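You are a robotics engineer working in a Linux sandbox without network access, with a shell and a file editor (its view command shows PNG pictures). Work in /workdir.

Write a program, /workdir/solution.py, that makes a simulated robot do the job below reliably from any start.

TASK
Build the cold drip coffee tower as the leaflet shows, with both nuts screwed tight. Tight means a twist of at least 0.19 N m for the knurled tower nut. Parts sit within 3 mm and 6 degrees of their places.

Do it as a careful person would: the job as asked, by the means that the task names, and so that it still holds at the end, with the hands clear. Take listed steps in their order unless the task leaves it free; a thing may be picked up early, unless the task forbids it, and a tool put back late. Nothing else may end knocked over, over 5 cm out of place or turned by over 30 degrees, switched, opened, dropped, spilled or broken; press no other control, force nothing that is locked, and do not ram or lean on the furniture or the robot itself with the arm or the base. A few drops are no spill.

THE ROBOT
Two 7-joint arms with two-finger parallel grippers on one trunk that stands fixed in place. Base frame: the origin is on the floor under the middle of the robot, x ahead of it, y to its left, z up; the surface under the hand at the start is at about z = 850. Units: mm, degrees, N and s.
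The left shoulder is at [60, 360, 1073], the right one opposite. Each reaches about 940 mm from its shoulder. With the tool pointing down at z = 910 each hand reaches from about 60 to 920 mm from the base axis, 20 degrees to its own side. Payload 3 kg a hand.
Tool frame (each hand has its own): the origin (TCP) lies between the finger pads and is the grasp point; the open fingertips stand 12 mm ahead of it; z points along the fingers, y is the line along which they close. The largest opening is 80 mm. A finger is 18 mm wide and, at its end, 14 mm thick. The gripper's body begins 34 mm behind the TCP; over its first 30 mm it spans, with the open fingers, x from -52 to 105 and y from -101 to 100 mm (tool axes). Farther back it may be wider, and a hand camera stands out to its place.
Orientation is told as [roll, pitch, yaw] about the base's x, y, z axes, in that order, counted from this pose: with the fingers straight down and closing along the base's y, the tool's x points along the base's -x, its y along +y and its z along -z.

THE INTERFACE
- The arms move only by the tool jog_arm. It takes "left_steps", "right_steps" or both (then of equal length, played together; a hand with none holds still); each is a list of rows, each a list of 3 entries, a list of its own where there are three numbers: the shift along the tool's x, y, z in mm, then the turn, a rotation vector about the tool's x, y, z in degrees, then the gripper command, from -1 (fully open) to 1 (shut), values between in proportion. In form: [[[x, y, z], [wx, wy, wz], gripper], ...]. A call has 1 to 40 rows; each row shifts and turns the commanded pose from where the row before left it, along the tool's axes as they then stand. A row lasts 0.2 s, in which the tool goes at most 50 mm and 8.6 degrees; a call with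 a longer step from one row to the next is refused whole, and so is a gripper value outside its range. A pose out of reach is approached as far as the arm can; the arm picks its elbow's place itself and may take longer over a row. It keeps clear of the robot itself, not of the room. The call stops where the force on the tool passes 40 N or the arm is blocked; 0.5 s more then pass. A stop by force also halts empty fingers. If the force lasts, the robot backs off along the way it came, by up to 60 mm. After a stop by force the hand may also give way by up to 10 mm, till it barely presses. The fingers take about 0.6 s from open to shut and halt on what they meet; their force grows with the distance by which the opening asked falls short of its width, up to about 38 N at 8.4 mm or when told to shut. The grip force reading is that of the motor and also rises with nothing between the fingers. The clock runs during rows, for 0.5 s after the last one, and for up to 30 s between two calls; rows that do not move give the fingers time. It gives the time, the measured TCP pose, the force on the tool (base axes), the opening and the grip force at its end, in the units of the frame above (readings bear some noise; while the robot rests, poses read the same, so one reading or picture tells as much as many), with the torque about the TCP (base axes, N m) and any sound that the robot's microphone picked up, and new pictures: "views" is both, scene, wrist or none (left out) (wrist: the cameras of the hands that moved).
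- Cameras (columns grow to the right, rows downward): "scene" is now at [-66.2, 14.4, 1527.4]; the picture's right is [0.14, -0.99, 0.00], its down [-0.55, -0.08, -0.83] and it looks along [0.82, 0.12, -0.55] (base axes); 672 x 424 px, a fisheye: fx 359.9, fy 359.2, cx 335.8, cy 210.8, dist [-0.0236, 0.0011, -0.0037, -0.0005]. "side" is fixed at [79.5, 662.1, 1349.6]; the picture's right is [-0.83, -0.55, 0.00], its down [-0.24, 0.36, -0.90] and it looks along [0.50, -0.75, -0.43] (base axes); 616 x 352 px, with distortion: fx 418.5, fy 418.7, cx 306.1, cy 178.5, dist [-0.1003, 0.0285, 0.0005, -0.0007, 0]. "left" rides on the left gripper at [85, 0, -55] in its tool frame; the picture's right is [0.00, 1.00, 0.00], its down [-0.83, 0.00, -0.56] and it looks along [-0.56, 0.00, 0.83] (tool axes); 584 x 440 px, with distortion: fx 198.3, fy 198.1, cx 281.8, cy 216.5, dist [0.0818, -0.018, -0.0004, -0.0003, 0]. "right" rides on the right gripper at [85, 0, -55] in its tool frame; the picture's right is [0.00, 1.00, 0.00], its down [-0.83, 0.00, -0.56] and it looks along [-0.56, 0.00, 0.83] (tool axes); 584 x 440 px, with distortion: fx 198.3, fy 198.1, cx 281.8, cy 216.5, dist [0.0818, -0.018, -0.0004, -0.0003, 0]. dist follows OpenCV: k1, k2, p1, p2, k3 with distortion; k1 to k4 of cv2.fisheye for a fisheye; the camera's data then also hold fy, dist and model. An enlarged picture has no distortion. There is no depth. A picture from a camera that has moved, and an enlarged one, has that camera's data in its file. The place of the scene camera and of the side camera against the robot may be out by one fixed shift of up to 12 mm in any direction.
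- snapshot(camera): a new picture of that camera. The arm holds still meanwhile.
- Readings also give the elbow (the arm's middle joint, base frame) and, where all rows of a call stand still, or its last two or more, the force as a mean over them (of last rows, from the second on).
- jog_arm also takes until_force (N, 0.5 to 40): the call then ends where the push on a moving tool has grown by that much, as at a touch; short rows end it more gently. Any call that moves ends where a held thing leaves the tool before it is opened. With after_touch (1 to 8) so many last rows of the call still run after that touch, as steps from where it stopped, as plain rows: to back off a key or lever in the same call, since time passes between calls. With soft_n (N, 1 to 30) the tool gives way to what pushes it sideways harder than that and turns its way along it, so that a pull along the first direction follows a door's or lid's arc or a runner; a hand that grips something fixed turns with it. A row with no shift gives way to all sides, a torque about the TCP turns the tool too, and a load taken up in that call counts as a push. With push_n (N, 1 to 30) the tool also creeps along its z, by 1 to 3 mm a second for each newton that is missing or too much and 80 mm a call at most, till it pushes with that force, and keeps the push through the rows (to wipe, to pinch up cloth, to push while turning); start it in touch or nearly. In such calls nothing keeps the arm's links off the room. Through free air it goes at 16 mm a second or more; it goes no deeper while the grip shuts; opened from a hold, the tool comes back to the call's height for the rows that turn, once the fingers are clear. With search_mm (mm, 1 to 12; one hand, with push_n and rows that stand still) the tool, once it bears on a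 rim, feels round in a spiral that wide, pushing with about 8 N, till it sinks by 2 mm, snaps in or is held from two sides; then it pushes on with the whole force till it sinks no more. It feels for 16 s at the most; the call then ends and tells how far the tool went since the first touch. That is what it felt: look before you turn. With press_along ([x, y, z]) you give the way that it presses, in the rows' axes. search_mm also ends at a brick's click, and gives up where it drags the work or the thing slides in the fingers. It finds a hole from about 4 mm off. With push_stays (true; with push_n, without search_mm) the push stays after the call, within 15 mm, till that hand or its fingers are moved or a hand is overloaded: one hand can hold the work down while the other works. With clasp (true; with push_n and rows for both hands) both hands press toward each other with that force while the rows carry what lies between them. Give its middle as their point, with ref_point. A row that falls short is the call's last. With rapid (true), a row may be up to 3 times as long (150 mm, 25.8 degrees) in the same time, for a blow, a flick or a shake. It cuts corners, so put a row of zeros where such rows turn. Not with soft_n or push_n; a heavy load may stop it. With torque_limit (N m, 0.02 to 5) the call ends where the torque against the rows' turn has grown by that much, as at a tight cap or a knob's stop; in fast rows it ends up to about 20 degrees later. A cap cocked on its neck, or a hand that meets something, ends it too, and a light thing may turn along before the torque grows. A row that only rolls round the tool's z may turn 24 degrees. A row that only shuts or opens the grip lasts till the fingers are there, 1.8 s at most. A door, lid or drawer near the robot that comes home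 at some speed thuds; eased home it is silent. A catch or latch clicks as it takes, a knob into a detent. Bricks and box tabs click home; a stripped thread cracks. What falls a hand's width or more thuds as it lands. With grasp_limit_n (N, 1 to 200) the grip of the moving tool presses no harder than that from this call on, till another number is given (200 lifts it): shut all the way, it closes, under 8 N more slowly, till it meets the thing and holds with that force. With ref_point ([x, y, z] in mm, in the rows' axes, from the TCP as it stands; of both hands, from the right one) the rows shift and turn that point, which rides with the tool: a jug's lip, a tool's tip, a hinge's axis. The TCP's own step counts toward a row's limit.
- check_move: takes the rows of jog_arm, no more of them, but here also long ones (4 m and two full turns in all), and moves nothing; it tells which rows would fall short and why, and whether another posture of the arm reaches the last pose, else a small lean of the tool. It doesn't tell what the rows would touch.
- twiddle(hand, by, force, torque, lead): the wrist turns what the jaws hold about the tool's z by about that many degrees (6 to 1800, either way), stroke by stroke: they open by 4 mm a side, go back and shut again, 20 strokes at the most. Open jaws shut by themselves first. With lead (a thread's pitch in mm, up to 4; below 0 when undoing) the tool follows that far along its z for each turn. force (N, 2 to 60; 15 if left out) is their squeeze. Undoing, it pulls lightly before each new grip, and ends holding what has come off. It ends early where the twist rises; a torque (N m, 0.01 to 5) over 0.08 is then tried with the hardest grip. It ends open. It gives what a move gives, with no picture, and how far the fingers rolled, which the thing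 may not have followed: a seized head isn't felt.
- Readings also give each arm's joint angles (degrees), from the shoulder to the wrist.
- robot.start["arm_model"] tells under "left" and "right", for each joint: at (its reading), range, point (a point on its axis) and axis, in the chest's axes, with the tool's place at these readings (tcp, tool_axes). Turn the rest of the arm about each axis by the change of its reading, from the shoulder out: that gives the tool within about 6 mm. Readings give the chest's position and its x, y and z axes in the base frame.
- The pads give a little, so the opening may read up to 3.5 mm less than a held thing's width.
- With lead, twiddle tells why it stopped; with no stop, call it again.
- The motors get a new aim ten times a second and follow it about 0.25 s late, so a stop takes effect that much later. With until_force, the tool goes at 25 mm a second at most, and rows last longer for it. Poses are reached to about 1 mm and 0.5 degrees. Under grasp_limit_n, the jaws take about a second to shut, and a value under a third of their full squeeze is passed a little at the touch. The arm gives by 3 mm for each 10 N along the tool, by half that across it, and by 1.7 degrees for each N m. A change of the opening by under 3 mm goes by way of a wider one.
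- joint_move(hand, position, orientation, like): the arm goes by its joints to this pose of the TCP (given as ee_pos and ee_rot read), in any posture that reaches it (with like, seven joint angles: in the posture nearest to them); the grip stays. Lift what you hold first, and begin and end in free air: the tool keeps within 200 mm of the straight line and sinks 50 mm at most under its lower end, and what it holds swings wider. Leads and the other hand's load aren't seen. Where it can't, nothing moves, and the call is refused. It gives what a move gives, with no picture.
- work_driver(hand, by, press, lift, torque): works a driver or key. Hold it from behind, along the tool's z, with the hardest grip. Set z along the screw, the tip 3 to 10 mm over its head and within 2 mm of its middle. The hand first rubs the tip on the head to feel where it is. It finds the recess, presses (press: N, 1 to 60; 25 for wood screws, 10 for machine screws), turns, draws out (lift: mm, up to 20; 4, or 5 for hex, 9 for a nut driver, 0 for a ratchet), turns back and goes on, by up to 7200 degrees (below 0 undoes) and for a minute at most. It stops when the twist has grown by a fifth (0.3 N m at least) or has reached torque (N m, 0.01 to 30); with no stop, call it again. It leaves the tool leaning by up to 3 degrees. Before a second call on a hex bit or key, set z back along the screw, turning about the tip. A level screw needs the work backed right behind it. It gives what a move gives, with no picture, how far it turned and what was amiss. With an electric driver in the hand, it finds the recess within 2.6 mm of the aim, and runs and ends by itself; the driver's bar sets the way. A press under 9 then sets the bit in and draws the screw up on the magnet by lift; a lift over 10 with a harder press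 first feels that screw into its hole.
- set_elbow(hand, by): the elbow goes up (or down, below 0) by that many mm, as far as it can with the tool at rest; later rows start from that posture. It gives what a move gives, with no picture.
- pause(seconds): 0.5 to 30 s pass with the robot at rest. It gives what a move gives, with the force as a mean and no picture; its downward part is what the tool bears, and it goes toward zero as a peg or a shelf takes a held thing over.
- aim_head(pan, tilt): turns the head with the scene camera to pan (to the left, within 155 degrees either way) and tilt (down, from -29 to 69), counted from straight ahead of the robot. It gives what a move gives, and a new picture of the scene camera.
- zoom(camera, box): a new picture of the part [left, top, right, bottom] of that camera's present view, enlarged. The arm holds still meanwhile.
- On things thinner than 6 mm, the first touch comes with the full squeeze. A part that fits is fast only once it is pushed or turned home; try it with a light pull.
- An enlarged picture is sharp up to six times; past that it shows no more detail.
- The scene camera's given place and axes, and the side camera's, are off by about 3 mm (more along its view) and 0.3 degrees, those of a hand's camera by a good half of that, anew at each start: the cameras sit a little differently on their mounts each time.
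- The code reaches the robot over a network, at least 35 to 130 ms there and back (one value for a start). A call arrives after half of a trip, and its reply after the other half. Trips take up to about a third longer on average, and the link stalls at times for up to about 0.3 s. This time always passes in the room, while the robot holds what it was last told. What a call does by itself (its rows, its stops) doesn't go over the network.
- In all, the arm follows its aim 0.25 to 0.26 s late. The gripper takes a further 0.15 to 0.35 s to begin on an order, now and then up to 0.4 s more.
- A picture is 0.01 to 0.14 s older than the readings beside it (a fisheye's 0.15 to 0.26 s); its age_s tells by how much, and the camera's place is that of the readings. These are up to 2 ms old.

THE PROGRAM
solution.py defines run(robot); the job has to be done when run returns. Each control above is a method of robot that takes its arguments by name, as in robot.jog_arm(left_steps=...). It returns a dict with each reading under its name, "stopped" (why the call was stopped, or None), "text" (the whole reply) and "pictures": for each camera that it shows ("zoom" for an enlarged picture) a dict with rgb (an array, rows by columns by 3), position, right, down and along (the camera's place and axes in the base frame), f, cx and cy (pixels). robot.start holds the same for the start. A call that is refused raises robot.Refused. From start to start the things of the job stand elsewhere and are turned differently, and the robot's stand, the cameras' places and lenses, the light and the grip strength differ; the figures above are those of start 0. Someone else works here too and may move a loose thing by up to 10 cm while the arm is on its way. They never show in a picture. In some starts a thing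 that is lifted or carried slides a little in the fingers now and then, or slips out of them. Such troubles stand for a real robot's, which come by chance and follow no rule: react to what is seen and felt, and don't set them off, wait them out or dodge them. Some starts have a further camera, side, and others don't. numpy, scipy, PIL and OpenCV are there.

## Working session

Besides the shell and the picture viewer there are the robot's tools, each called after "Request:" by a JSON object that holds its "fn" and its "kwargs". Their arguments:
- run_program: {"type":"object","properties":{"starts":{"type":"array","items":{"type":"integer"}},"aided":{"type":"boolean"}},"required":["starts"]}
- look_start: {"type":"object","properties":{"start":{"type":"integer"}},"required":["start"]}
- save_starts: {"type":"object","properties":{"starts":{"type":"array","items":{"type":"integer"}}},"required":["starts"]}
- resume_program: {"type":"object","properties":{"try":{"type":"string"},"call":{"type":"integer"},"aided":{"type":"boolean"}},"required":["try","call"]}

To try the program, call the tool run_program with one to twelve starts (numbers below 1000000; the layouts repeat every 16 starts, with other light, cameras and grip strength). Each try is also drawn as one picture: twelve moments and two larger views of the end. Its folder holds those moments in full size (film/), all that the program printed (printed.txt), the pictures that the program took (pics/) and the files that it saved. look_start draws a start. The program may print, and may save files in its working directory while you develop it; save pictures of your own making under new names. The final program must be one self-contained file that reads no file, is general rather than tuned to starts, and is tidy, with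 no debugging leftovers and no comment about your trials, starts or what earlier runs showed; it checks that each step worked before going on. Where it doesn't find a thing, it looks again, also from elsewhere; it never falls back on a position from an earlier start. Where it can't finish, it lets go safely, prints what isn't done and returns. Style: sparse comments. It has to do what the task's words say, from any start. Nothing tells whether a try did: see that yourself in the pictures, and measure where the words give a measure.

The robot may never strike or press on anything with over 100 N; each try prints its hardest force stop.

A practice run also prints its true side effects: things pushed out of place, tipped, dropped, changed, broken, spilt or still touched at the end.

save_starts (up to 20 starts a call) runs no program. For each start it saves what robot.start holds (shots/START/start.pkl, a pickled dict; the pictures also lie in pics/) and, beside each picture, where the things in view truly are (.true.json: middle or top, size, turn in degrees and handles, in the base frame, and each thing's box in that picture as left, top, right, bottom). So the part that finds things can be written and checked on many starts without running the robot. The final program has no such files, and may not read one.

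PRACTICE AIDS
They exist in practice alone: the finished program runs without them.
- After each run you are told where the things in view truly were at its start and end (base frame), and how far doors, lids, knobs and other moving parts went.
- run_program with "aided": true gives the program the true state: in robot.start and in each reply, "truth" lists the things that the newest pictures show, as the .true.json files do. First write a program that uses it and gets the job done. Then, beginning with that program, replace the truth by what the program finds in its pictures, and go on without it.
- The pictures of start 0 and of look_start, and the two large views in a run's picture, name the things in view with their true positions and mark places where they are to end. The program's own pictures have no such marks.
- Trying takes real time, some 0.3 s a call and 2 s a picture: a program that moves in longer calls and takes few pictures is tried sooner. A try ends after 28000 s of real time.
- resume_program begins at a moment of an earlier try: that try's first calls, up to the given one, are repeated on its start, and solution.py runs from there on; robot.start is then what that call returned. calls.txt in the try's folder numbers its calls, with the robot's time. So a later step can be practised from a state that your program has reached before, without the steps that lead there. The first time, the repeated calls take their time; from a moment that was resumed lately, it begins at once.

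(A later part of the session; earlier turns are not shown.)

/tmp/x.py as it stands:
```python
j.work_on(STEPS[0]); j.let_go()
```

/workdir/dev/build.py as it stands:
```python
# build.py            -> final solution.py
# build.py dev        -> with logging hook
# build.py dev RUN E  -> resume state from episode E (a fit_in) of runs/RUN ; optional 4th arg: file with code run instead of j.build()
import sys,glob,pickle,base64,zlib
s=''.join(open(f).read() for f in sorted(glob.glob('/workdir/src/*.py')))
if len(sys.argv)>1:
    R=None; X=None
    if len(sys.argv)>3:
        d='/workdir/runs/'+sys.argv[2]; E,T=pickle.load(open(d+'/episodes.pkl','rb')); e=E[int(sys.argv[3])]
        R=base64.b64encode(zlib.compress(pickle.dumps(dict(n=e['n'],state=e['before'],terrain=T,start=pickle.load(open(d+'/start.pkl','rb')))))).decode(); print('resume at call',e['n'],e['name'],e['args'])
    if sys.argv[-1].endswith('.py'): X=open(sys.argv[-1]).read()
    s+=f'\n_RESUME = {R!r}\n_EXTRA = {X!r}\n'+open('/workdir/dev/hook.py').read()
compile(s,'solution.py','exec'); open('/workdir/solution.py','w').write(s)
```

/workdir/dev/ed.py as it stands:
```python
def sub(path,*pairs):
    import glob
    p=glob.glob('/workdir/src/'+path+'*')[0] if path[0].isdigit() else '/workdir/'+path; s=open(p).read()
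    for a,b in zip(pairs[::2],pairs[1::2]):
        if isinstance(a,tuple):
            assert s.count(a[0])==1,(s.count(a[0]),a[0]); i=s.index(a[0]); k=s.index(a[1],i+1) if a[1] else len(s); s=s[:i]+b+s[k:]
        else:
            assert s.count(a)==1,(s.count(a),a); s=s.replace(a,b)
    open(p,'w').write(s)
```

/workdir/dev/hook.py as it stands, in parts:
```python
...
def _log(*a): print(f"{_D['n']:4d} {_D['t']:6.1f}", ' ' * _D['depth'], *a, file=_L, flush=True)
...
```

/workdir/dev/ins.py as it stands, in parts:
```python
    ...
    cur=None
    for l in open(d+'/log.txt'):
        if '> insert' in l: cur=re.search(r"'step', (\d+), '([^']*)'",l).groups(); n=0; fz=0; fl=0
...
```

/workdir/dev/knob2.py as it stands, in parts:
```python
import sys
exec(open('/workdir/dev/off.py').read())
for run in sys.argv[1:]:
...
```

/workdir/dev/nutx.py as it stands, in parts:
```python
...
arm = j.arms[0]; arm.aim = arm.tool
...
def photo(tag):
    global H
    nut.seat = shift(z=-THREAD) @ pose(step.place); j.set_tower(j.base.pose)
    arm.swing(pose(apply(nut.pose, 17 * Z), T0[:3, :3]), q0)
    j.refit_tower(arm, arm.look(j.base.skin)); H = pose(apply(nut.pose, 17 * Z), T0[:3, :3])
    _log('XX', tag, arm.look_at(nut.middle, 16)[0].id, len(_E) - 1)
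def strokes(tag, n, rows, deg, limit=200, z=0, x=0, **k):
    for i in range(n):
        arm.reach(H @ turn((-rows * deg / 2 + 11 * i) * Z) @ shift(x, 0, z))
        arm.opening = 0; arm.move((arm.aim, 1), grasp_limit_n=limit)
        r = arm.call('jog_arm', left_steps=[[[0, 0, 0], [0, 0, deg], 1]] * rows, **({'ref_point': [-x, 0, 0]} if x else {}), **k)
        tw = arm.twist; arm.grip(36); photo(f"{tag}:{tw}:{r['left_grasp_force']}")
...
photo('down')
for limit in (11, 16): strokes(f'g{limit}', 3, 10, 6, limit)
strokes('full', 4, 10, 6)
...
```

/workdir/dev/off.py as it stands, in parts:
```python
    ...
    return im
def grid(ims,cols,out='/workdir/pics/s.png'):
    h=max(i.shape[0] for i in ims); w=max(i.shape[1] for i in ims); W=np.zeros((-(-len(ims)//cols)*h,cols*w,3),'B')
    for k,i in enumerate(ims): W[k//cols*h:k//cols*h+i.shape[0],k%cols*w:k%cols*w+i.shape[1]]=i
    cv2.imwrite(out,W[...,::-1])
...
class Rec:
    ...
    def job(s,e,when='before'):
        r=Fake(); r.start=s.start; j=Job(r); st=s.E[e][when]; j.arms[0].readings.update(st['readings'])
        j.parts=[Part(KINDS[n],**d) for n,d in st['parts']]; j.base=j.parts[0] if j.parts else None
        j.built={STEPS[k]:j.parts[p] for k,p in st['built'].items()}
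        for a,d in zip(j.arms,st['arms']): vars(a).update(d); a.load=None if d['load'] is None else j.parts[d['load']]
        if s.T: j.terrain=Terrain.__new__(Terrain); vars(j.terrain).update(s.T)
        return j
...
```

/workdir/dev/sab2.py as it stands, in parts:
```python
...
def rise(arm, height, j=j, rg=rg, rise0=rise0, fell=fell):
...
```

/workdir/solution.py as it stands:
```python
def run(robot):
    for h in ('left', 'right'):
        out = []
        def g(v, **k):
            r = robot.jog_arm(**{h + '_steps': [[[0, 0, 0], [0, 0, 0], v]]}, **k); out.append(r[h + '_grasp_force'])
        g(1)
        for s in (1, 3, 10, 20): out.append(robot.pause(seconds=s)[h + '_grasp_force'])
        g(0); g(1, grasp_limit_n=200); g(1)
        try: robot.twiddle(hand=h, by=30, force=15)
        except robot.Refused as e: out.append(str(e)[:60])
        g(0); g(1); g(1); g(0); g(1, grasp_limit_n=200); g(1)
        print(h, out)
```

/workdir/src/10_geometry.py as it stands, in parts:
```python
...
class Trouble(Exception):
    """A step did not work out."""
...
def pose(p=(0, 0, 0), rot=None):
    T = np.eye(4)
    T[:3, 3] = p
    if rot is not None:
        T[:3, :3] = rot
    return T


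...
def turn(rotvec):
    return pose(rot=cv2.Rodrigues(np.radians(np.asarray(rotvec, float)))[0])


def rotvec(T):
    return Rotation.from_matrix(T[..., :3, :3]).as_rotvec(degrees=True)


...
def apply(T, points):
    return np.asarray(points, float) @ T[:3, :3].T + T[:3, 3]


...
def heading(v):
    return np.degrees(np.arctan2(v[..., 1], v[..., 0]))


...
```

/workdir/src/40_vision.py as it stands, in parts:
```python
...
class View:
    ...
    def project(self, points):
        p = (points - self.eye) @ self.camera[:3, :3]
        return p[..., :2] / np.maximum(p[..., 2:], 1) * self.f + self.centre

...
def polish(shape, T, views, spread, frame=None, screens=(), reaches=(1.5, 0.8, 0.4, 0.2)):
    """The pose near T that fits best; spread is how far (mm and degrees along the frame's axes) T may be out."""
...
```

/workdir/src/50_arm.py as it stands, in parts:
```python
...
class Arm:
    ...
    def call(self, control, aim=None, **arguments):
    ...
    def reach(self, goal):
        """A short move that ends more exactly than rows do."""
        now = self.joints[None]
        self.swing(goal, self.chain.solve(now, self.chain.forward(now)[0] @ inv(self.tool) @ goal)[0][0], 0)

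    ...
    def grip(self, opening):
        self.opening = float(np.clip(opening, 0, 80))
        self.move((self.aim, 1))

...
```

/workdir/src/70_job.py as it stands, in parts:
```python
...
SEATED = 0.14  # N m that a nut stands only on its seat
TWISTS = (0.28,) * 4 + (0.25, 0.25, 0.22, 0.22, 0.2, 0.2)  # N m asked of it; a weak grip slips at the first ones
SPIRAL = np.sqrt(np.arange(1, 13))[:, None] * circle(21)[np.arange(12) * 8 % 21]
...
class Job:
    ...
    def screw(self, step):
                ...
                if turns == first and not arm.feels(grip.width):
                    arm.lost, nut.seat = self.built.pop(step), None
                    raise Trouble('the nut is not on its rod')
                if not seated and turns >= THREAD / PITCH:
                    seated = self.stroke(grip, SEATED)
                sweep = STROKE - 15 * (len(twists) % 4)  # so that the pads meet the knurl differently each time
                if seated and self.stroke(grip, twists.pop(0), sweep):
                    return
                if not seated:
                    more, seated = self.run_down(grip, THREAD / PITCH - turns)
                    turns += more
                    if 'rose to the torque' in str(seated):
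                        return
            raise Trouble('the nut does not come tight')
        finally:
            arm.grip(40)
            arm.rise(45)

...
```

Request:
{"fn": "resume_program", "kwargs": {"try": "035_start306", "call": 527, "aided": true}}

```text
start 306: the program ran to its end; ended at 1058 s after 155 calls; force stops 0; side effects: drip nut0 is still touched; picture: runs/037_start306/film.png
truly, at the start (base frame, mm): tower base middle [713.0, -45.0, 979.0], turned 169.0 degrees; glass carafe middle [593.0, -378.0, 890.0], turned -167.0 degrees; carafe funnel middle [613.0, -258.0, 866.0], turned 81.0 degrees; brass column middle [745.0, 290.0, 908.0], turned -90.0 degrees; brass column middle [745.0, 240.0, 908.0], turned -90.0 degrees; brass column middle [745.0, 190.0, 908.0], turned -90.0 degrees; brass column middle [745.0, 140.0, 908.0], turned -90.0 degrees; dark shelf middle [665.0, 215.0, 873.0], turned -90.0 degrees; pale shelf middle [575.0, 215.0, 873.0], turned -90.0 degrees; grounds glass middle [751.0, -197.0, 894.0], turned -110.0 degrees; filter disc middle [567.0, -51.0, 874.0], turned 136.0 degrees; drip spreader middle [545.0, -132.0, 865.0], turned 142.0 degrees; drip valve middle [477.0, -233.0, 869.0], turned 79.0 degrees; tank bung middle [585.0, 332.0, 861.0], turned -115.0 degrees; water tank middle [733.0, -637.0, 735.0], turned 170.0 degrees; tank lid middle [879.0, -155.0, 863.0], turned -166.0 degrees
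truly, at the end (base frame, mm): tower base middle [709.0, -48.0, 979.0], turned 164.0 degrees; glass carafe middle [710.0, -47.0, 910.0], turned -18.0 degrees; carafe funnel middle [710.0, -47.0, 947.0], turned 125.0 degrees; brass column middle [650.0, -31.0, 924.0], turned -135.0 degrees; brass column middle [769.0, -65.0, 924.0], turned -106.0 degrees; brass column middle [650.0, -30.0, 1034.0], turned -113.0 degrees; brass column middle [769.0, -66.0, 1034.0], turned -17.0 degrees; dark shelf middle [710.0, -48.0, 979.0], turned 164.0 degrees; pale shelf middle [710.0, -48.0, 1089.0], turned 163.0 degrees; grounds glass middle [711.0, -47.0, 1010.0], turned -96.0 degrees; filter disc middle [711.0, -47.0, 1012.0], turned 151.0 degrees; drip spreader middle [711.0, -47.0, 1047.0], turned 64.0 degrees; drip valve middle [477.0, -233.0, 869.0], turned 78.0 degrees; tank bung middle [585.0, 332.0, 861.0], turned -115.0 degrees; water tank middle [733.0, -637.0, 735.0], turned 170.0 degrees; tank lid middle [879.0, -155.0, 863.0], turned -166.0 degrees
EXC Refused('row 1 steps farther than a row can; nothing moved')
built 12 calls 681 t 1058 pics 44 cpu 4 real 505 mem ['132', '116']
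```

```bash
cd /workdir; grep TEXT runs/037_start306/log.txt | cut -c1-200; cat > dev/nuty.py <<'EOF'
import sys
exec(open('/workdir/dev/off.py').read())
R = Rec(sys.argv[1]); rows = [l.split()[3:] for l in open(R.d + '/log.txt') if ' XX ' in l]
strips, ims = [], []
for tag, v, e in rows:
    view, j = R.view(int(v)), R.job(int(e), 'after'); nut = j.built[STEPS[11]]
    T = polish(NUT, nut.pose, [view], (1, 1, .5, .01, .01, FIXED), None, (), (1.5, .8, .4, .2))
    T = pose(T[:3, 3], j.base.pose[:3, :3])
    if not strips: a0 = heading(apply(inv(T), view.eye))
    a = np.radians(a0 + np.arange(-45, 45, .1)); z = np.linspace(3, 9, 16)
    P = np.stack(np.broadcast_arrays(12.8 * np.cos(a), 12.8 * np.sin(a), z[:, None]), -1)
    uv = view.project(apply(T, P.reshape(-1, 3))).reshape(16, -1, 2).astype('f')
    s = cv2.remap(view.rgb, uv[..., 0], uv[..., 1], cv2.INTER_CUBIC); s = np.clip(s * (110 / s[..., 0].mean()), 0, 255).astype('B')
    lab = np.zeros((16, 230, 3), 'B'); cv2.putText(lab, f'{tag} {T[2,3]:.1f}', (2, 12), 0, .42, (255, 255, 255))
    strips.append(np.hstack([lab, s])); ims.append(view.rgb)
W = np.vstack(strips); im = cv2.resize(ims[0], None, fx=len(W) / len(ims[0]), fy=len(W) / len(ims[0]))[:len(W)]
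cv2.imwrite('/workdir/pics/s.png', np.hstack([W, im])[..., ::-1])
EOF
python3 dev/nuty.py 037_start306
```

```text
 528  867.5  TEXT [('stopped', 'it turns too hard, or the strokes slip, at about 0.20 N m'), ('t', 867.5), ('fingers rolled', 642.0), ('strokes', 7)] t: 867.5 | left_ee_pos: [651.6, -31.9, 1110.5] | l
```

View /workdir/pics/s.png

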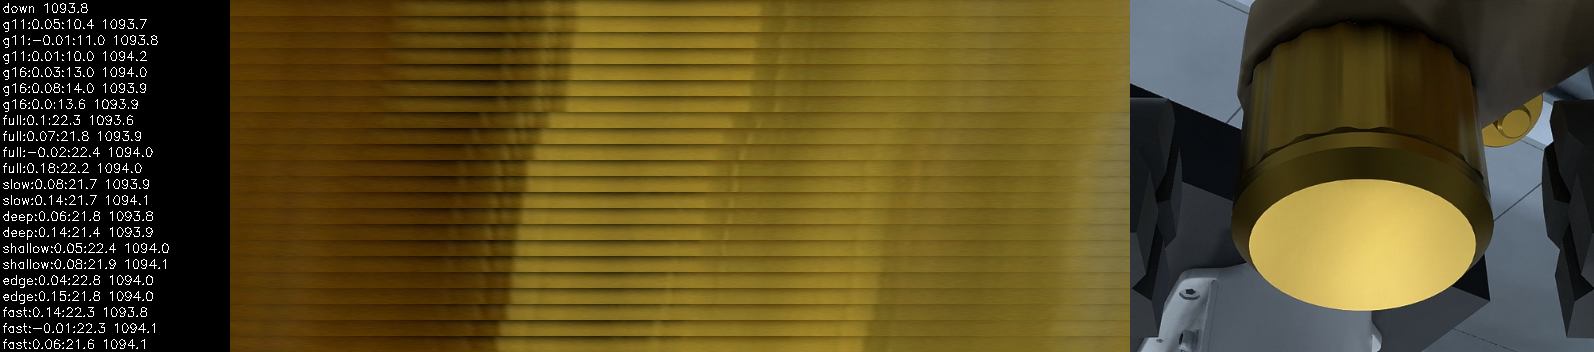

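```bash
cd /workdir; cat >> dev/nuty.py <<'EOF'
from scipy.ndimage import gaussian_filter1d as gf
sig = [gf(s[4:, :, 1].astype('f').mean(0), 3, order=1) for s in (x[:, 230:] for x in strips)]; tot = 0
for (tag, *_), a, b in zip(rows[1:], sig, sig[1:]):
    c = [np.dot(a[100:-100], b[100 - k:len(b) - 100 - k]) for k in range(-20, 90)]; k = int(np.argmax(c))
    d = (k - 20 + (c[k + 1] - c[k - 1]) / 2 / (2 * c[k] - c[k + 1] - c[k - 1])) / 10; tot += d; print(f'{tag} {d:.2f} {tot:.1f}', end=' | ')
EOF
python3 dev/nuty.py 037_start306
```

```text
g11:0.05:10.4 -0.08 -0.1 | g11:-0.01:11.0 0.44 0.4 | g11:0.01:10.0 0.21 0.6 | g16:0.03:13.0 0.08 0.6 | g16:0.08:14.0 0.29 0.9 | g16:0.0:13.6 0.12 1.1 | full:0.1:22.3 1.75 2.8 | full:0.07:21.8 0.82 3.6 | full:-0.02:22.4 0.66 4.3 | full:0.18:22.2 0.73 5.0 | slow:0.08:21.7 0.02 5.0 | slow:0.14:21.7 0.39 5.4 | deep:0.06:21.8 0.15 5.6 | deep:0.14:21.4 0.37 5.9 | shallow:0.05:22.4 0.18 6.1 | shallow:0.08:21.9 0.16 6.3 | edge:0.04:22.8 0.21 6.5 | edge:0.15:21.8 0.11 6.6 | fast:0.14:22.3 0.37 7.0 | fast:-0.01:22.3 0.69 7.7 | fast:0.06:21.6 0.31 8.0 | 
```

```bash
cd /workdir; python3 - <<'EOF'
s=open('/workdir/dev/nutx.py').read()
s=s[:s.index("for limit in (11, 16)")]+'''
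def probe(limit, deg, start):
    arm.reach(H @ turn(start * Z)); arm.grip(0); w, t0 = arm.width, arm.twist
    r = arm.call('jog_arm', left_steps=[[[0, 0, 0], [0, 0, deg], 1]] * int(36 / deg), torque_limit=limit)
    _log('YY', limit, deg, start, w, t0, int(bool(r['stopped'])), round(float(rotvec(inv(H) @ arm.tool)[2] - start)), arm.twist); arm.grip(34)
for limit in (.2, .22, .24):
    for deg in (1, 2.4, 6):
        for start in (-30, -23, -15, -8): probe(limit, deg, start)
        photo(f'p{limit}/{deg}')
strokes('fast', 4, 4, 24)
arm.rise(45)
'''
open('/tmp/x.py','w').write(s)
EOF
python3 dev/build.py dev 035_start306 183 /tmp/x.py
```

```text
resume at call 527 refit_tower ['left', [157]]
```

Request:
{"fn": "resume_program", "kwargs": {"try": "035_start306", "call": 527, "aided": true}}

```text
start 306: the program ran to its end; ended at 1265 s after 205 calls; force stops 0; side effects: none; picture: runs/038_start306/film.png
truly, at the start (base frame, mm): tower base middle [713.0, -45.0, 979.0], turned 169.0 degrees; glass carafe middle [593.0, -378.0, 890.0], turned -167.0 degrees; carafe funnel middle [613.0, -258.0, 866.0], turned 81.0 degrees; brass column middle [745.0, 290.0, 908.0], turned -90.0 degrees; brass column middle [745.0, 240.0, 908.0], turned -90.0 degrees; brass column middle [745.0, 190.0, 908.0], turned -90.0 degrees; brass column middle [745.0, 140.0, 908.0], turned -90.0 degrees; dark shelf middle [665.0, 215.0, 873.0], turned -90.0 degrees; pale shelf middle [575.0, 215.0, 873.0], turned -90.0 degrees; grounds glass middle [751.0, -197.0, 894.0], turned -110.0 degrees; filter disc middle [567.0, -51.0, 874.0], turned 136.0 degrees; drip spreader middle [545.0, -132.0, 865.0], turned 142.0 degrees; drip valve middle [477.0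, -233.0, 869.0], turned 79.0 degrees; tank bung middle [585.0, 332.0, 861.0], turned -115.0 degrees; water tank middle [733.0, -637.0, 735.0], turned 170.0 degrees; tank lid middle [879.0, -155.0, 863.0], turned -166.0 degrees
truly, at the end (base frame, mm): tower base middle [711.0, -46.0, 979.0], turned 165.0 degrees; glass carafe middle [711.0, -46.0, 910.0], turned -17.0 degrees; carafe funnel middle [710.0, -45.0, 947.0], turned 127.0 degrees; brass column middle [651.0, -31.0, 924.0], turned -133.0 degrees; brass column middle [771.0, -62.0, 924.0], turned -104.0 degrees; brass column middle [650.0, -30.0, 1034.0], turned -111.0 degrees; brass column middle [770.0, -62.0, 1034.0], turned -15.0 degrees; dark shelf middle [711.0, -46.0, 979.0], turned 166.0 degrees; pale shelf middle [711.0, -47.0, 1089.0], turned 165.0 degrees; grounds glass middle [711.0, -46.0, 1010.0], turned -95.0 degrees; filter disc middle [711.0, -45.0, 1012.0], turned 153.0 degrees; drip spreader middle [711.0, -45.0, 1047.0], turned 65.0 degrees; drip valve middle [477.0, -233.0, 869.0], turned 78.0 degrees; tank bung middle [585.0, 332.0, 861.0], turned -115.0 degrees; water tank middle [733.0, -637.0, 735.0], turned 170.0 degrees; tank lid middle [879.0, -155.0, 863.0], turned -166.0 degrees
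built 12 calls 732 t 1264 pics 28 cpu 3 real 1083 mem ['130', '112']
```

```bash
cd /workdir; grep YY runs/038_start306/log.txt | awk '{k=$4"/"$5; s[k]=s[k]" w"$7":"$9"@"$10"("$11")"; if(!(k in o)){o[k]=++n; ks[n]=k}} END{for(i=1;i<=n;i++) print ks[i], s[ks[i]]}'; python3 dev/nuty.py 038_start306
```

```text
0.2/1  w25.7:1@24(-0.07) w25.5:1@16(-0.06) w25.2:1@8(-0.04) w25.1:0@36(0.12)
0.2/2.4  w25.3:0@36(0.11) w25.1:1@16(-0.08) w25.1:1@12(-0.07) w25.1:0@36(0.13)
0.2/6  w25.6:1@18(-0.24) w25.6:1@8(-0.09) w25.3:1@9(-0.06) w24.9:1@3(0.03)
0.22/1  w25.5:0@36(0.14) w25.5:0@36(0.07) w25.2:0@36(0.06) w24.8:0@35(0.15)
0.22/2.4  w25.4:0@36(0.18) w25.5:0@36(0.07) w25.3:1@19(-0.07) w25.0:0@36(0.13)
0.22/6  w25.5:0@36(0.16) w25.9:0@36(0.11) w25.5:1@6(-0.08) w24.9:0@36(0.06)
0.24/1  w25.4:0@36(0.18) w25.6:0@36(0.12) w25.3:0@36(0.03) w24.9:0@36(0.1)
0.24/2.4  w25.3:0@36(0.18) w25.7:0@36(0.1) w25.4:0@36(0.04) w25.2:0@36(0.1)
0.24/6  w25.4:0@36(0.07) w25.6:0@36(0.17) w25.7:0@36(0.08) w25.4:0@36(0.01)
p0.2/1 3.23 3.2 | p0.2/2.4 1.49 4.7 | p0.2/6 0.53 5.2 | p0.22/1 3.30 8.5 | p0.22/2.4 1.49 10.0 | p0.22/6 0.61 10.6 | p0.24/1 2.40 13.0 | p0.24/2.4 1.08 14.1 | p0.24/6 0.70 14.8 | fast:0.15:21.9 1.23 16.1 | fast:0.01:21.7 0.12 16.2 | fast:0.14:22.2 0.17 16.4 | fast:0.1:22.2 0.19 16.5 | 
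```

```bash
cd /workdir; cat > /tmp/e.py <<'EOF'
exec(open('/workdir/dev/ed.py').read())
sub('70', "TWISTS = (0.28,) * 4 + (0.25, 0.25, 0.22, 0.22, 0.2, 0.2)  # N m asked of it; a weak grip slips at the first ones",
 "TWISTS = (0.28,) * 4 + (0.25, 0.25, 0.22, 0.22) + (0.2,) * 4 + (0.19,) * 6  # N m; a weak grip slips at the first ones",
"""            raise Trouble('the nut does not come tight')
""", """            if not seated:
                raise Trouble('the nut does not run down its rod')
            print('The fingers slip on a seated nut before the full twist is felt: it may not be tight.')
""")
EOF
python3 /tmp/e.py; python3 dev/build.py; awk 'length > 125 {print FILENAME": "FNR": "length}' src/*.py | wc -l;  awk 'length > 130 {print FILENAME": "FNR": "length}' src/*.py; python3 -m pyflakes solution.py 2>&1 | head; cat src/20_chain.py | head -130
```

```text
7
src/40_vision.py: 239: 138
src/60_plan.py: 218: 131
python3.13: No module named pyflakes
# ---------------------------------------------------------------- the arm's shape and kinematics

HAND_BODY = np.array([
    [[-21, -102, -118], [21, 102, -34]], [[-29, -45, -115], [29, 45, -75]], [[-53, -17, -85], [-20, 17, -45]],
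    [[74, -14, -89], [112, 14, -51]], [[20, -7, -102], [85, 7, -68]], [[-26, -92, -157], [26, 92, -113]],
    [[-38, -60, -165], [38, 60, -113]]], float)
CAMERA_MOUNT = shift(85, 0, -55) @ turn(-34.216 * Y) @ turn(90 * Z)


def hand_boxes(width):
    """Boxes (low and high corner, tool frame) of the hand; the first two are the pads."""
    boxes = []
    for half, y0, y1, z0, z1 in ((9, 0, 14.5, -6, 12), (10, 9, 21, -16, -6), (10.5, 11, 26.5, -34, -16)):
        y0, y1 = y0 + width / 2, y1 + width / 2
        boxes += [[[-half, y0, z0], [half, y1, z1]], [[-half, -y1, z0], [half, -y0, z1]]]
    return np.concatenate([boxes, HAND_BODY])


def hand_gap(tools, boxes, balls):
    """Least distance from the hand, at each tool pose, to the balls (x, y, z, radius)."""
    gaps = np.full(len(tools), 99.0)
    mid, half = (a.T[..., None].astype('f') for a in (boxes.mean(1), np.ptp(boxes, axis=1) / 2))
    centres, radii = np.ascontiguousarray(balls.T[:3], 'f'), balls[:, 3].astype('f')
    for i, T in enumerate(np.float32(tools)):
        p = T[:3, :3].T @ (centres - T[:3, 3:])
        near = (np.abs(p - np.float32([[30], [0], [-140]])) - radii < [[120], [135], [190]]).all(0)
        if near.any():
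            p = np.ascontiguousarray(p[:, near])
            squares = (np.maximum(np.abs(p[:, None] - mid) - half, 0) ** 2).sum(0).min(0)
            wrist = np.maximum(np.hypot(*p[:2]) - 45, 0) ** 2 + np.maximum(np.abs(p[2] + 201) - 89, 0) ** 2
            gaps[i] = min(99, (np.sqrt(np.minimum(squares, wrist)) - radii[near]).min())
    return gaps


def segment_gap(a, b, points):
    """Distances (segments by points) from the segments a-b to the points."""
    ab = b - a
    rel = points[None] - a[:, None]
    s = np.clip(np.einsum('nmk,nk->nm', rel, ab) / (ab * ab).sum(1)[:, None], 0, 1)
    return norm(rel - s[..., None] * ab[:, None])


class Chain:
    """Kinematics of one arm, for many postures at once."""

    def __init__(self, start, side):
        model, chest = start['arm_model'][side], pose(start['chest position'], np.transpose(start['chest axes']))
        self.at = np.array(model['at'])
        self.low, self.high = np.transpose(model['range'])
        self.points = apply(chest, model['point'])
        self.axes = unit(model['axis']) @ chest[:3, :3].T
        self.tool = chest @ pose(model['tcp'], Rotation.from_matrix(np.transpose(model['tool_axes'])).as_matrix())
        self.inward = 1 if side == 'right' else -1

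    def forward(self, q):
        rot, origin = np.tile(np.eye(3), (len(q), 1, 1)), np.zeros((len(q), 3))
        points, axes = [], []
        for point, axis, angle in zip(self.points, self.axes, np.radians(q - self.at).T[..., None, None]):
            points.append(rot @ point + origin)
            axes.append(rot @ axis)
            K = np.cross(np.eye(3), axis)
            rot = rot @ (np.eye(3) + np.sin(angle) * K + (1 - np.cos(angle)) * (K @ K))
            origin = points[-1] - rot @ point
        T = np.tile(np.eye(4), (len(q), 1, 1))
        T[:, :3, :3], T[:, :3, 3] = rot, origin
        return T @ self.tool, np.stack(points, 1), np.stack(axes, 1)

    def solve(self, q, goals, rounds=12):
        """The postures that least joint motion leads to from q, and whether they reach the goals."""
        q, miss = np.array(q, float), np.zeros(len(q))
        todo = np.arange(len(q))
        for _ in range(rounds):
            T, points, axes = self.forward(q[todo])
            spin = np.radians(rotvec(goals[todo, :3, :3] @ T[:, :3, :3].transpose(0, 2, 1)))
            error = np.hstack([(goals[todo, :3, 3] - T[:, :3, 3]) / 400, spin])
            J = np.concatenate([np.cross(axes, T[:, None, :3, 3] - points) / 400, axes], 2)
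            step = (J @ np.linalg.solve(J.transpose(0, 2, 1) @ J + 1e-3 * np.eye(6), error[..., None]))[..., 0]
            q[todo] += np.degrees(step / np.maximum(1, np.abs(step).max(1, keepdims=True) / 0.5))
            miss[todo] = norm(error)
            todo = todo[miss[todo] > 1e-3]
            if not len(todo):
                break
        return q, miss < 3e-3

    def slack(self, q):
        """Degrees left before a joint's end or a stretched elbow."""
        return np.minimum(np.minimum(q - self.low, self.high - q).min(-1), 2 * (q[..., 3] - 36))

    def postures(self, goals, swings=(0, 45, 85, -40)):
        """Postures with the elbow at several heights: the index of the goal that each reaches, and its joints."""
        index = np.repeat(np.arange(len(goals)), len(swings))
        swing = np.tile(swings, len(goals))
        wrists = goals[index, :3, 3] - 207 * goals[index, :3, 2] - self.points[0]
        q = np.tile([0.0, 15, 0, 95, 0, 75, 0], (len(index), 1))
        q[:, 0] = self.inward * heading(wrists)
        q += swing[:, None] * np.array([-0.7, 0, 1, 0, -0.4, 0, 0]) + np.abs(swing)[:, None] * np.eye(7)[1] * 0.3
        T, _, axes = self.forward(q)
        roll = heading(np.einsum('nki,nk->ni', T[:, :3, :3], goals[index, :3, 0]))
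        q[:, 6] += roll * np.sign((axes[:, 6] * T[:, :3, 2]).sum(1))
        q, reached = self.solve(q, goals[index], 25)
        middle = (self.low + self.high) / 2
        q = middle + wrap(q - middle)
        good = reached & (self.slack(q) > 8)
        return index[good], q[good]

    def links(self, q):
        """The arm above the hand as capsules (ends and radius)."""
        _, points, axes = self.forward(q)
        shoulder, elbow, wrist = points[:, 1], points[:, 3], points[:, 5]
        fore = axes[:, 4] * np.sign((axes[:, 4] * (wrist - elbow)).sum(1, keepdims=True))
        side = axes[:, 5] * self.inward
        return [(shoulder, elbow, 72), (elbow - 55 * axes[:, 3], elbow + 55 * axes[:, 3], 62),
                (wrist - 384 * fore, wrist - 225 * fore, 58), (wrist - 220 * fore + 45 * side, wrist + 80 * side, 50),
                (wrist - 12 * side, wrist + 85 * side, 57)]

    def arm_gap(self, q, balls, floor):
        gap = np.full(len(q), 99.0)
        for a, b, radius in self.links(q)[1:]:
            gap = np.minimum(gap, np.minimum(a[:, 2], b[:, 2]) - radius - floor)
            ends = np.vstack([a, b])
            reach = radius + 40 + balls[:, 3:]
            near = balls[((balls[:, :3] > ends.min(0) - reach) & (balls[:, :3] < ends.max(0) + reach)).all(1)]
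            for i in range(0, len(q) if len(near) else 0, 200):
                d = segment_gap(a[i:i + 200], b[i:i + 200], near[:, :3]) - near[:, 3] - radius
                gap[i:i + 200] = np.minimum(gap[i:i + 200], d.min(1))
        return gap
```

```bash
cd /workdir; cat src/40_vision.py; awk 'length > 120 {print FILENAME": "FNR": "length}' src/*.py | wc -l; awk 'length > 124 {print FILENAME": "FNR": "$0}' src/*.py
```

```text
# ---------------------------------------------------------------- pictures

# Ranges of lightness, warmth and greenness (log units, against the counter).
TONES = {'black': ((-4, -0.6), (-0.06, 0.2), (-0.09, 0.11)), 'steel': ((-1.25, 0.5), (0.035, 0.17), (-0.04, 0.06)),
         'cream': ((-0.4, 0.8), (0.09, 0.25), (0, 0.1)), 'glass': ((-1, 0.2), (-0.22, 0.08), (0.085, 0.3)),
         'walnut': ((-2.2, -0.4), (0.28, 0.85), (-0.2, 0.03)), 'beech': ((-0.9, 0.4), (0.45, 0.88), (0.09, 0.3)),
         'brass': ((-3, 0.6), (0.7, 4), (0.33, 3)), 'red': ((-2.2, 0.1), (0.7, 2), (-1.2, -0.25)),
         'tray': ((-1.4, -0.05), (-0.13, -0.025), (0.02, 0.085)), 'shade': ((-4, -0.85), (-0.7, -0.09), (-0.2, 0.4)),
         'name plate': ((-4, 1), (0.45, 4), (-1, 3)),
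         'counter': ((-0.8, 0.6), (-0.06, 0.045), (-0.035, 0.04)), 'sink': ((-1.3, -0.22), (0.05, 0.3), (-0.02, 0.12))}


def hues(rgb):
    r, g, b = np.moveaxis(np.log(cv2.GaussianBlur(rgb.astype('f'), (0, 0), 0.8) + 4), -1, 0)
    return np.dstack([(r + g + b) / 3, r - b, 2 * g - r - b])


def sample(image, uv):
    """The image at the pixels uv (..., 2); zero outside."""
    flat = np.zeros((-(-uv[..., 0].size // 1024) * 1024 or 1024, 2), 'f')
    flat[:uv[..., 0].size] = uv.reshape(-1, 2)
    values = cv2.remap(image, flat.reshape(-1, 1024, 2), None, cv2.INTER_LINEAR)
    return values.reshape(len(flat), *image.shape[2:])[:uv[..., 0].size].reshape(uv.shape[:-1] + image.shape[2:])


class View:
    """A picture without distortion, with its camera's pose and the hand that is in it."""

    def __init__(self, rgb, camera, f, centre, tool, width, cast):
        self.rgb, self.camera, self.f, self.centre = rgb, camera, f, np.array(centre)
        self.tool, self.width, self.cast = tool, width, cast
        self.cache = {}

    @property
    def eye(self):
        return self.camera[:3, 3]

    def project(self, points):
        p = (points - self.eye) @ self.camera[:3, :3]
        return p[..., :2] / np.maximum(p[..., 2:], 1) * self.f + self.centre

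    def scale(self, point):
        """Pixels per mm there."""
        return self.f / max((point - self.eye) @ self.camera[:3, 2], 20)

    def sees(self, points):
        """Which points are in the picture and not behind the hand."""
        shown = sample(self.filled, self.project(points)) > 0
        eye = apply(inv(self.tool), self.eye)
        rays = apply(inv(self.tool), points[shown]) - eye + 1e-9
        free = np.ones(len(rays), bool)
        for low, high in hand_boxes(self.width)[:7]:
            a, b = (low - eye) / rays, (high - eye) / rays
            enter, leave = np.minimum(a, b).max(1), np.maximum(a, b).min(1)
            free &= (enter > leave) | (enter > 0.995) | (leave < 0)
        shown[shown] = free
        return shown

    @cached_property
    def filled(self):
        return cv2.erode(cv2.dilate(self.rgb.any(2).astype('B'), np.ones((5, 5))), np.ones((11, 11)), borderValue=0)

    @cached_property
    def tones(self):
        colour = hues(self.rgb)
        colour -= np.float32([np.percentile(colour[self.filled > 0][::7, 0], 80), *self.cast])
        colour = cv2.GaussianBlur(colour, (0, 0), 1.2)
        return {name: cv2.inRange(colour, *zip(*ranges)) // 255 for name, ranges in TONES.items()}

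    @cached_property
    def edges(self):
        """Edge strength (0 to 1 whatever the contrast) times the cosine and sine of twice the edge's angle."""
        r, g, b = np.moveaxis(self.rgb.astype('f') / 100, -1, 0)
        xx = yy = xy = 0
        for channel, blur in (((r + g + b) / 3, 0.8), (0.8 * (r - b), 1.1), (0.8 * (2 * g - r - b), 1.3)):
            dy, dx = np.gradient(cv2.GaussianBlur(channel, (0, 0), blur))
            xx, yy, xy = xx + dx * dx, yy + dy * dy, xy + dx * dy
        slope = np.sqrt(xx + yy)
        ridge = np.maximum(slope - 0.7 * cv2.GaussianBlur(slope, (0, 0), 2.5), 0)
        grain = np.percentile(slope[self.filled > 0][::7], 30)
        strength = self.filled * ridge / (cv2.dilate(ridge, np.ones((5, 5))) + 1.2 * grain + 1e-3)
        return (np.dstack([xx - yy, 2 * xy]) * (strength / (xx + yy + 1e-12))[..., None]).astype('f')

    def soft_edges(self, pixels):
        """The edges, blurred by that much, in thousandths."""
        level = int(np.clip(round(2 * np.log2(pixels)), 0, 8))
        if level not in self.cache:
            blur = 2 ** (level / 2)
            self.cache[level] = (1000 * blur * cv2.GaussianBlur(self.edges, (0, 0), blur)).astype(np.int16)
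        return self.cache[level]


# ---------------------------------------------------------------- fitting shapes to pictures

FIXED = 0.01


def nudged(T, frame, twist):
    """T shifted and turned by the twist, about the frame's origin and along its axes."""
    return frame @ pose(twist[:3]) @ turn(twist[3:]) @ inv(frame) @ T


class Outline:
    """A shape's edges as one view should show them."""

    def __init__(self, shape, T, view, step, screens=()):
        points, tangents = shape.edges(apply(inv(T), view.eye), step)
        points, tangents = apply(T, points), tangents @ T[:3, :3].T
        shown = view.sees(points)
        for other, at in screens:
            shown &= ~other.hides(apply(inv(at), points), apply(inv(at), view.eye))
        self.view, self.points, self.share = view, points[shown], shown.mean()
        self.uv = view.project(self.points)
        self.normals = unit(view.project(self.points + 0.1 * tangents[shown]) - self.uv)[:, ::-1] * (1, -1)
        nx, ny = self.normals.T
        self.doubled = np.column_stack([nx * nx - ny * ny, 2 * nx * ny]).astype('f')
        self.scale = view.scale(self.points.mean(0)) if shown.any() else 1

    def flow(self, frame):
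        """Pixels moved (points by 2 by 6) per mm and degree of a twist."""
        axes = frame[:3, :3].T
        moves = np.concatenate([np.broadcast_to(axes, (len(self.points), 3, 3)),
                                np.radians(np.cross(axes, self.points[:, None] - frame[:3, 3]))], 1)
        return 10 * (self.view.project(self.points[:, None] + 0.1 * moves) - self.uv[:, None]).transpose(0, 2, 1)

    def evidence(self, offsets):
        field = sample(self.view.edges, self.uv[:, None] + offsets[:, None] * self.normals[:, None])
        strength = norm(field) + 1e-6
        return strength * np.maximum((field * self.doubled[:, None]).sum(-1) / strength, 0) ** 4

    def support(self, slack=0.3):
        return self.evidence(np.linspace(-1, 1, 5) * (0.7 + slack * self.scale)).max(1, initial=0)


def outlines(shape, T, views, step, screens=()):
    middle = apply(T, shape.middle)
    near = [v for v in views if (np.abs(v.project(middle) - np.divide(v.rgb.shape[1::-1], 2))
                                 < np.divide(v.rgb.shape[1::-1], 2) + 1.5 * shape.size * v.scale(middle)).all()]
    return [o for o in (Outline(shape, T, v, step, screens) for v in near) if len(o.points) > 12]


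def pull(lines, flows, reach, spread, offset):
    """The step of the unknowns that draws the outlines onto the edges within reach (mm)."""
    terms = []
    for line, flow in zip(lines, flows):
        width = max(reach * line.scale, 0.9)
        offsets = np.linspace(-3, 3, int(np.clip(6 * width, 11, 61))) * width
        terms.append((np.einsum('nk,nkj->nj', line.normals, flow), offsets, line.evidence(offsets) ** 2, width))
    stiffness = np.diag(1 / np.square(spread))
    step = np.zeros(len(spread))
    for _ in range(5):
        A, b = stiffness.copy(), -stiffness @ offset
        for J, offsets, evidence, width in terms:
            weight = evidence * np.exp(-0.5 * ((offsets - (J @ step)[:, None]) / width) ** 2)
            target = weight @ offsets / (weight.sum(1) + 1e-9)
            trust = weight.max(1) / (weight.max(1) + 0.1) / (4 * width ** 2)
            A += (J.T * trust) @ J
            b += (J.T * trust) @ target
        step = np.linalg.solve(A, b)
    return step


def polish(shape, T, views, spread, frame=None, screens=(), reaches=(1.5, 0.8, 0.4, 0.2)):
    """The pose near T that fits best; spread is how far (mm and degrees along the frame's axes) T may be out."""
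    frame = pose(apply(T, shape.middle)) if frame is None else frame
    twist = np.zeros(6)
    for reach in reaches:
        lines = outlines(shape, nudged(T, frame, twist), views, 1.2 + shape.size / 30, screens)
        twist += pull(lines, [line.flow(frame) for line in lines], reach, spread, twist)
    return nudged(T, frame, twist)


def seek(shape, T, views, spread, frame=None, screens=(), blurs=(2.5, 1.5, 0.8), tries=600):
    """A wider search by ever closer random trials. Gives the pose and a rough measure of its fit."""
    frame = pose(apply(T, shape.middle)) if frame is None else frame
    random, twist, scatter, best = np.random.default_rng(0), np.zeros(6), np.array(spread, float), 0
    for blur in blurs:
        lines = outlines(shape, nudged(T, frame, twist), views, 3 + shape.size / 15, screens)
        if not lines:
            return T, 0
        flows = [line.flow(frame).reshape(-1, 6).T.astype('f') for line in lines]
        steps = np.zeros((1, 6))
        for _ in range(2):
            steps = np.vstack([steps, steps[random.integers(len(steps), size=tries // 2)]
                               + random.normal(size=(tries // 2, 6)) * scatter])
            fits = sum(sample(line.view.soft_edges(blur * line.scale),
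                              line.uv.astype('f') + (steps.astype('f') @ flow).reshape(len(steps), -1, 2))
                       .reshape(len(steps), -1) @ line.doubled.ravel() for line, flow in zip(lines, flows))
            fits = fits / 1000 / sum(len(line.points) for line in lines)
            order = np.argsort(0.003 * (((twist + steps) / spread) ** 2).sum(1) - fits)[:6]
            steps, best, scatter = steps[order], fits[order[0]], 0.62 * scatter
        twist += steps[0]
    return nudged(T, frame, twist), best


def edge_match(shape, T, views, screens=(), slack=0.3, needed=0.25):
    """How well the pictures bear out the shape's edges, of which at least the needed share should be in view."""
    lines = outlines(shape, T, views, 1.2 + shape.size / 30, screens)
    if not lines:
        return 0
    return np.concatenate([line.support(slack) for line in lines]).mean() * min(1, sum(o.share for o in lines) / needed)


def tone_match(shape, T, views):
    """How well the shape's silhouette is filled with its own colours, and its surroundings are free of them."""
    middle, skin, grain = apply(T, shape.middle), apply(T, shape.skin), (shape.size + 9) / 24
    canvas = (np.dstack(np.mgrid[:49, :49]) - 24) * grain
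    brush = cv2.getStructuringElement(cv2.MORPH_ELLIPSE, (2 * int(1 + 4 / grain) + 1,) * 2)
    inside, around = [np.zeros(20)], [np.zeros(20)]
    for view in views:
        along = unit(middle - view.eye)
        across = np.linalg.svd(along[None])[2][1:]
        rays = skin - view.eye
        dots = rays @ across.T * norm(middle - view.eye) / np.maximum(rays @ along, 1)[:, None] / grain + 24.5
        mask = np.zeros((49, 49), 'B')
        mask[tuple(np.clip(dots, 0, 48).astype(int).T)] = 1
        wide = cv2.dilate(mask, brush)
        mask, points = cv2.erode(wide, brush), middle + canvas @ across
        shown, own = view.sees(points), np.max([sample(view.tones[t], view.project(points)) for t in shape.tones], 0)
        inside.append(own[shown & (mask > 0)])
        around.append(own[shown & (wide > cv2.dilate(mask, np.ones((3, 3))))])
    return np.concatenate(inside).mean() * (1 - np.concatenate(around).mean())


def top_view(views, level):
    """Pictures taken from one place, joined into one that looks straight down."""
    eye, grain = views[0].eye, 0.9
    low, high = np.array([230, eye[1] - 520]), np.array([1130, eye[1] + 520])
    x, y = np.mgrid[high[0]:low[0]:-grain, high[1]:low[1]:-grain]
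    ground, joined = np.dstack([x, y, np.full_like(x, level)]), np.zeros(x.shape + (3,), 'f')
    for view in sorted(views, key=lambda v: v.f):
        uv = view.project(ground).astype('f')
        inside = cv2.remap(view.filled, uv, None, cv2.INTER_NEAREST) > 0
        tile = cv2.remap(view.rgb.astype('f'), uv, None, cv2.INTER_LINEAR) + 0.01
        shared = inside & (joined[..., 1] > 0)
        gain = np.median(joined[shared] / tile[shared]) if shared.sum() > 200 else 1
        joined[inside] = gain * tile[inside]
    camera = pose(eye, np.column_stack([-Y, -X, -Z]))
    return View(np.ceil(joined.clip(0, 255)).astype('B'), camera, (eye[2] - level) / grain, (high - eye[:2])[::-1] / grain, views[0].tool,
                views[0].width, views[0].cast)


def counter_cast(views):
    """Warmth and greenness of the counter: the commonest colour among the light pixels."""
    pixels = []
    for view in views:
        colour = cv2.blur(hues(view.rgb), (5, 5))[view.filled > 0][::11]
        pixels.append(colour[colour[:, 0] > np.percentile(colour[:, 0], 55), 1:])
    pixels = np.vstack(pixels)
    counts = np.histogram2d(*pixels.T, bins=120, range=[(-0.6, 0.6)] * 2)[0]
    cast = np.array(np.unravel_index(cv2.GaussianBlur(counts, (0, 0), 1.5).argmax(), counts.shape)) / 100 - 0.595
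    return np.median(pixels[norm(pixels - cast) < 0.04], 0)


31
src/40_vision.py: 239:     return View(np.ceil(joined.clip(0, 255)).astype('B'), camera, (eye[2] - level) / grain, (high - eye[:2])[::-1] / grain, views[0].tool,
src/50_arm.py: 103:         self.load, self.hold = grip.part, shift(y=-pinch[1]) @ about(pinch, align(hold[:3, 2], hold[:3, 2] * (1, 0, 1))) @ hold
src/50_arm.py: 143:         return [View(picture['rgb'], camera, picture['f'], (picture['cx'], picture['cy']), self.tool, self.width, self.cast)]
src/60_plan.py: 218:         tools = np.vstack([pose(spot + 3 * Z) @ SPINS @ turn(spin * Z) @ turn(pitch * Y) @ DOWN @ shift(9 * np.sign(pitch), 0, -12)
src/70_job.py: 88:             goals = np.array([shift(x + offset[0] - back, y, z + back / 2) @ turn(pitch * Y) @ DOWN for back in (0, 60, 140)])
src/70_job.py: 141:         self.base.pose = max(self.base.pose, self.base.pose @ turn(180 * Z), key=lambda T: name_plate_shows(T, views + close))
src/70_job.py: 169:         patches = [point + 85 * spot + corners((-105, -105, 0), (105, 105, 30)) for spot in (X + Y, X - Y, Y - X, -X - Y, 0)]
src/70_job.py: 172:             self.parts += identify(missing, views, [ground_grid(point - 190, point + 190, point[2])], self.parts, least=0.36)
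src/70_job.py: 308:                 if means(darings[-1:], others[:count]) and (grip := self.find_grip([other], self.targets(step, other), (0, 5))):
src/70_job.py: 636:                 if arm.load and (found := (planner := self.planner()).best_release(arm, arm.width + 1, self.rests(arm.load))):
```

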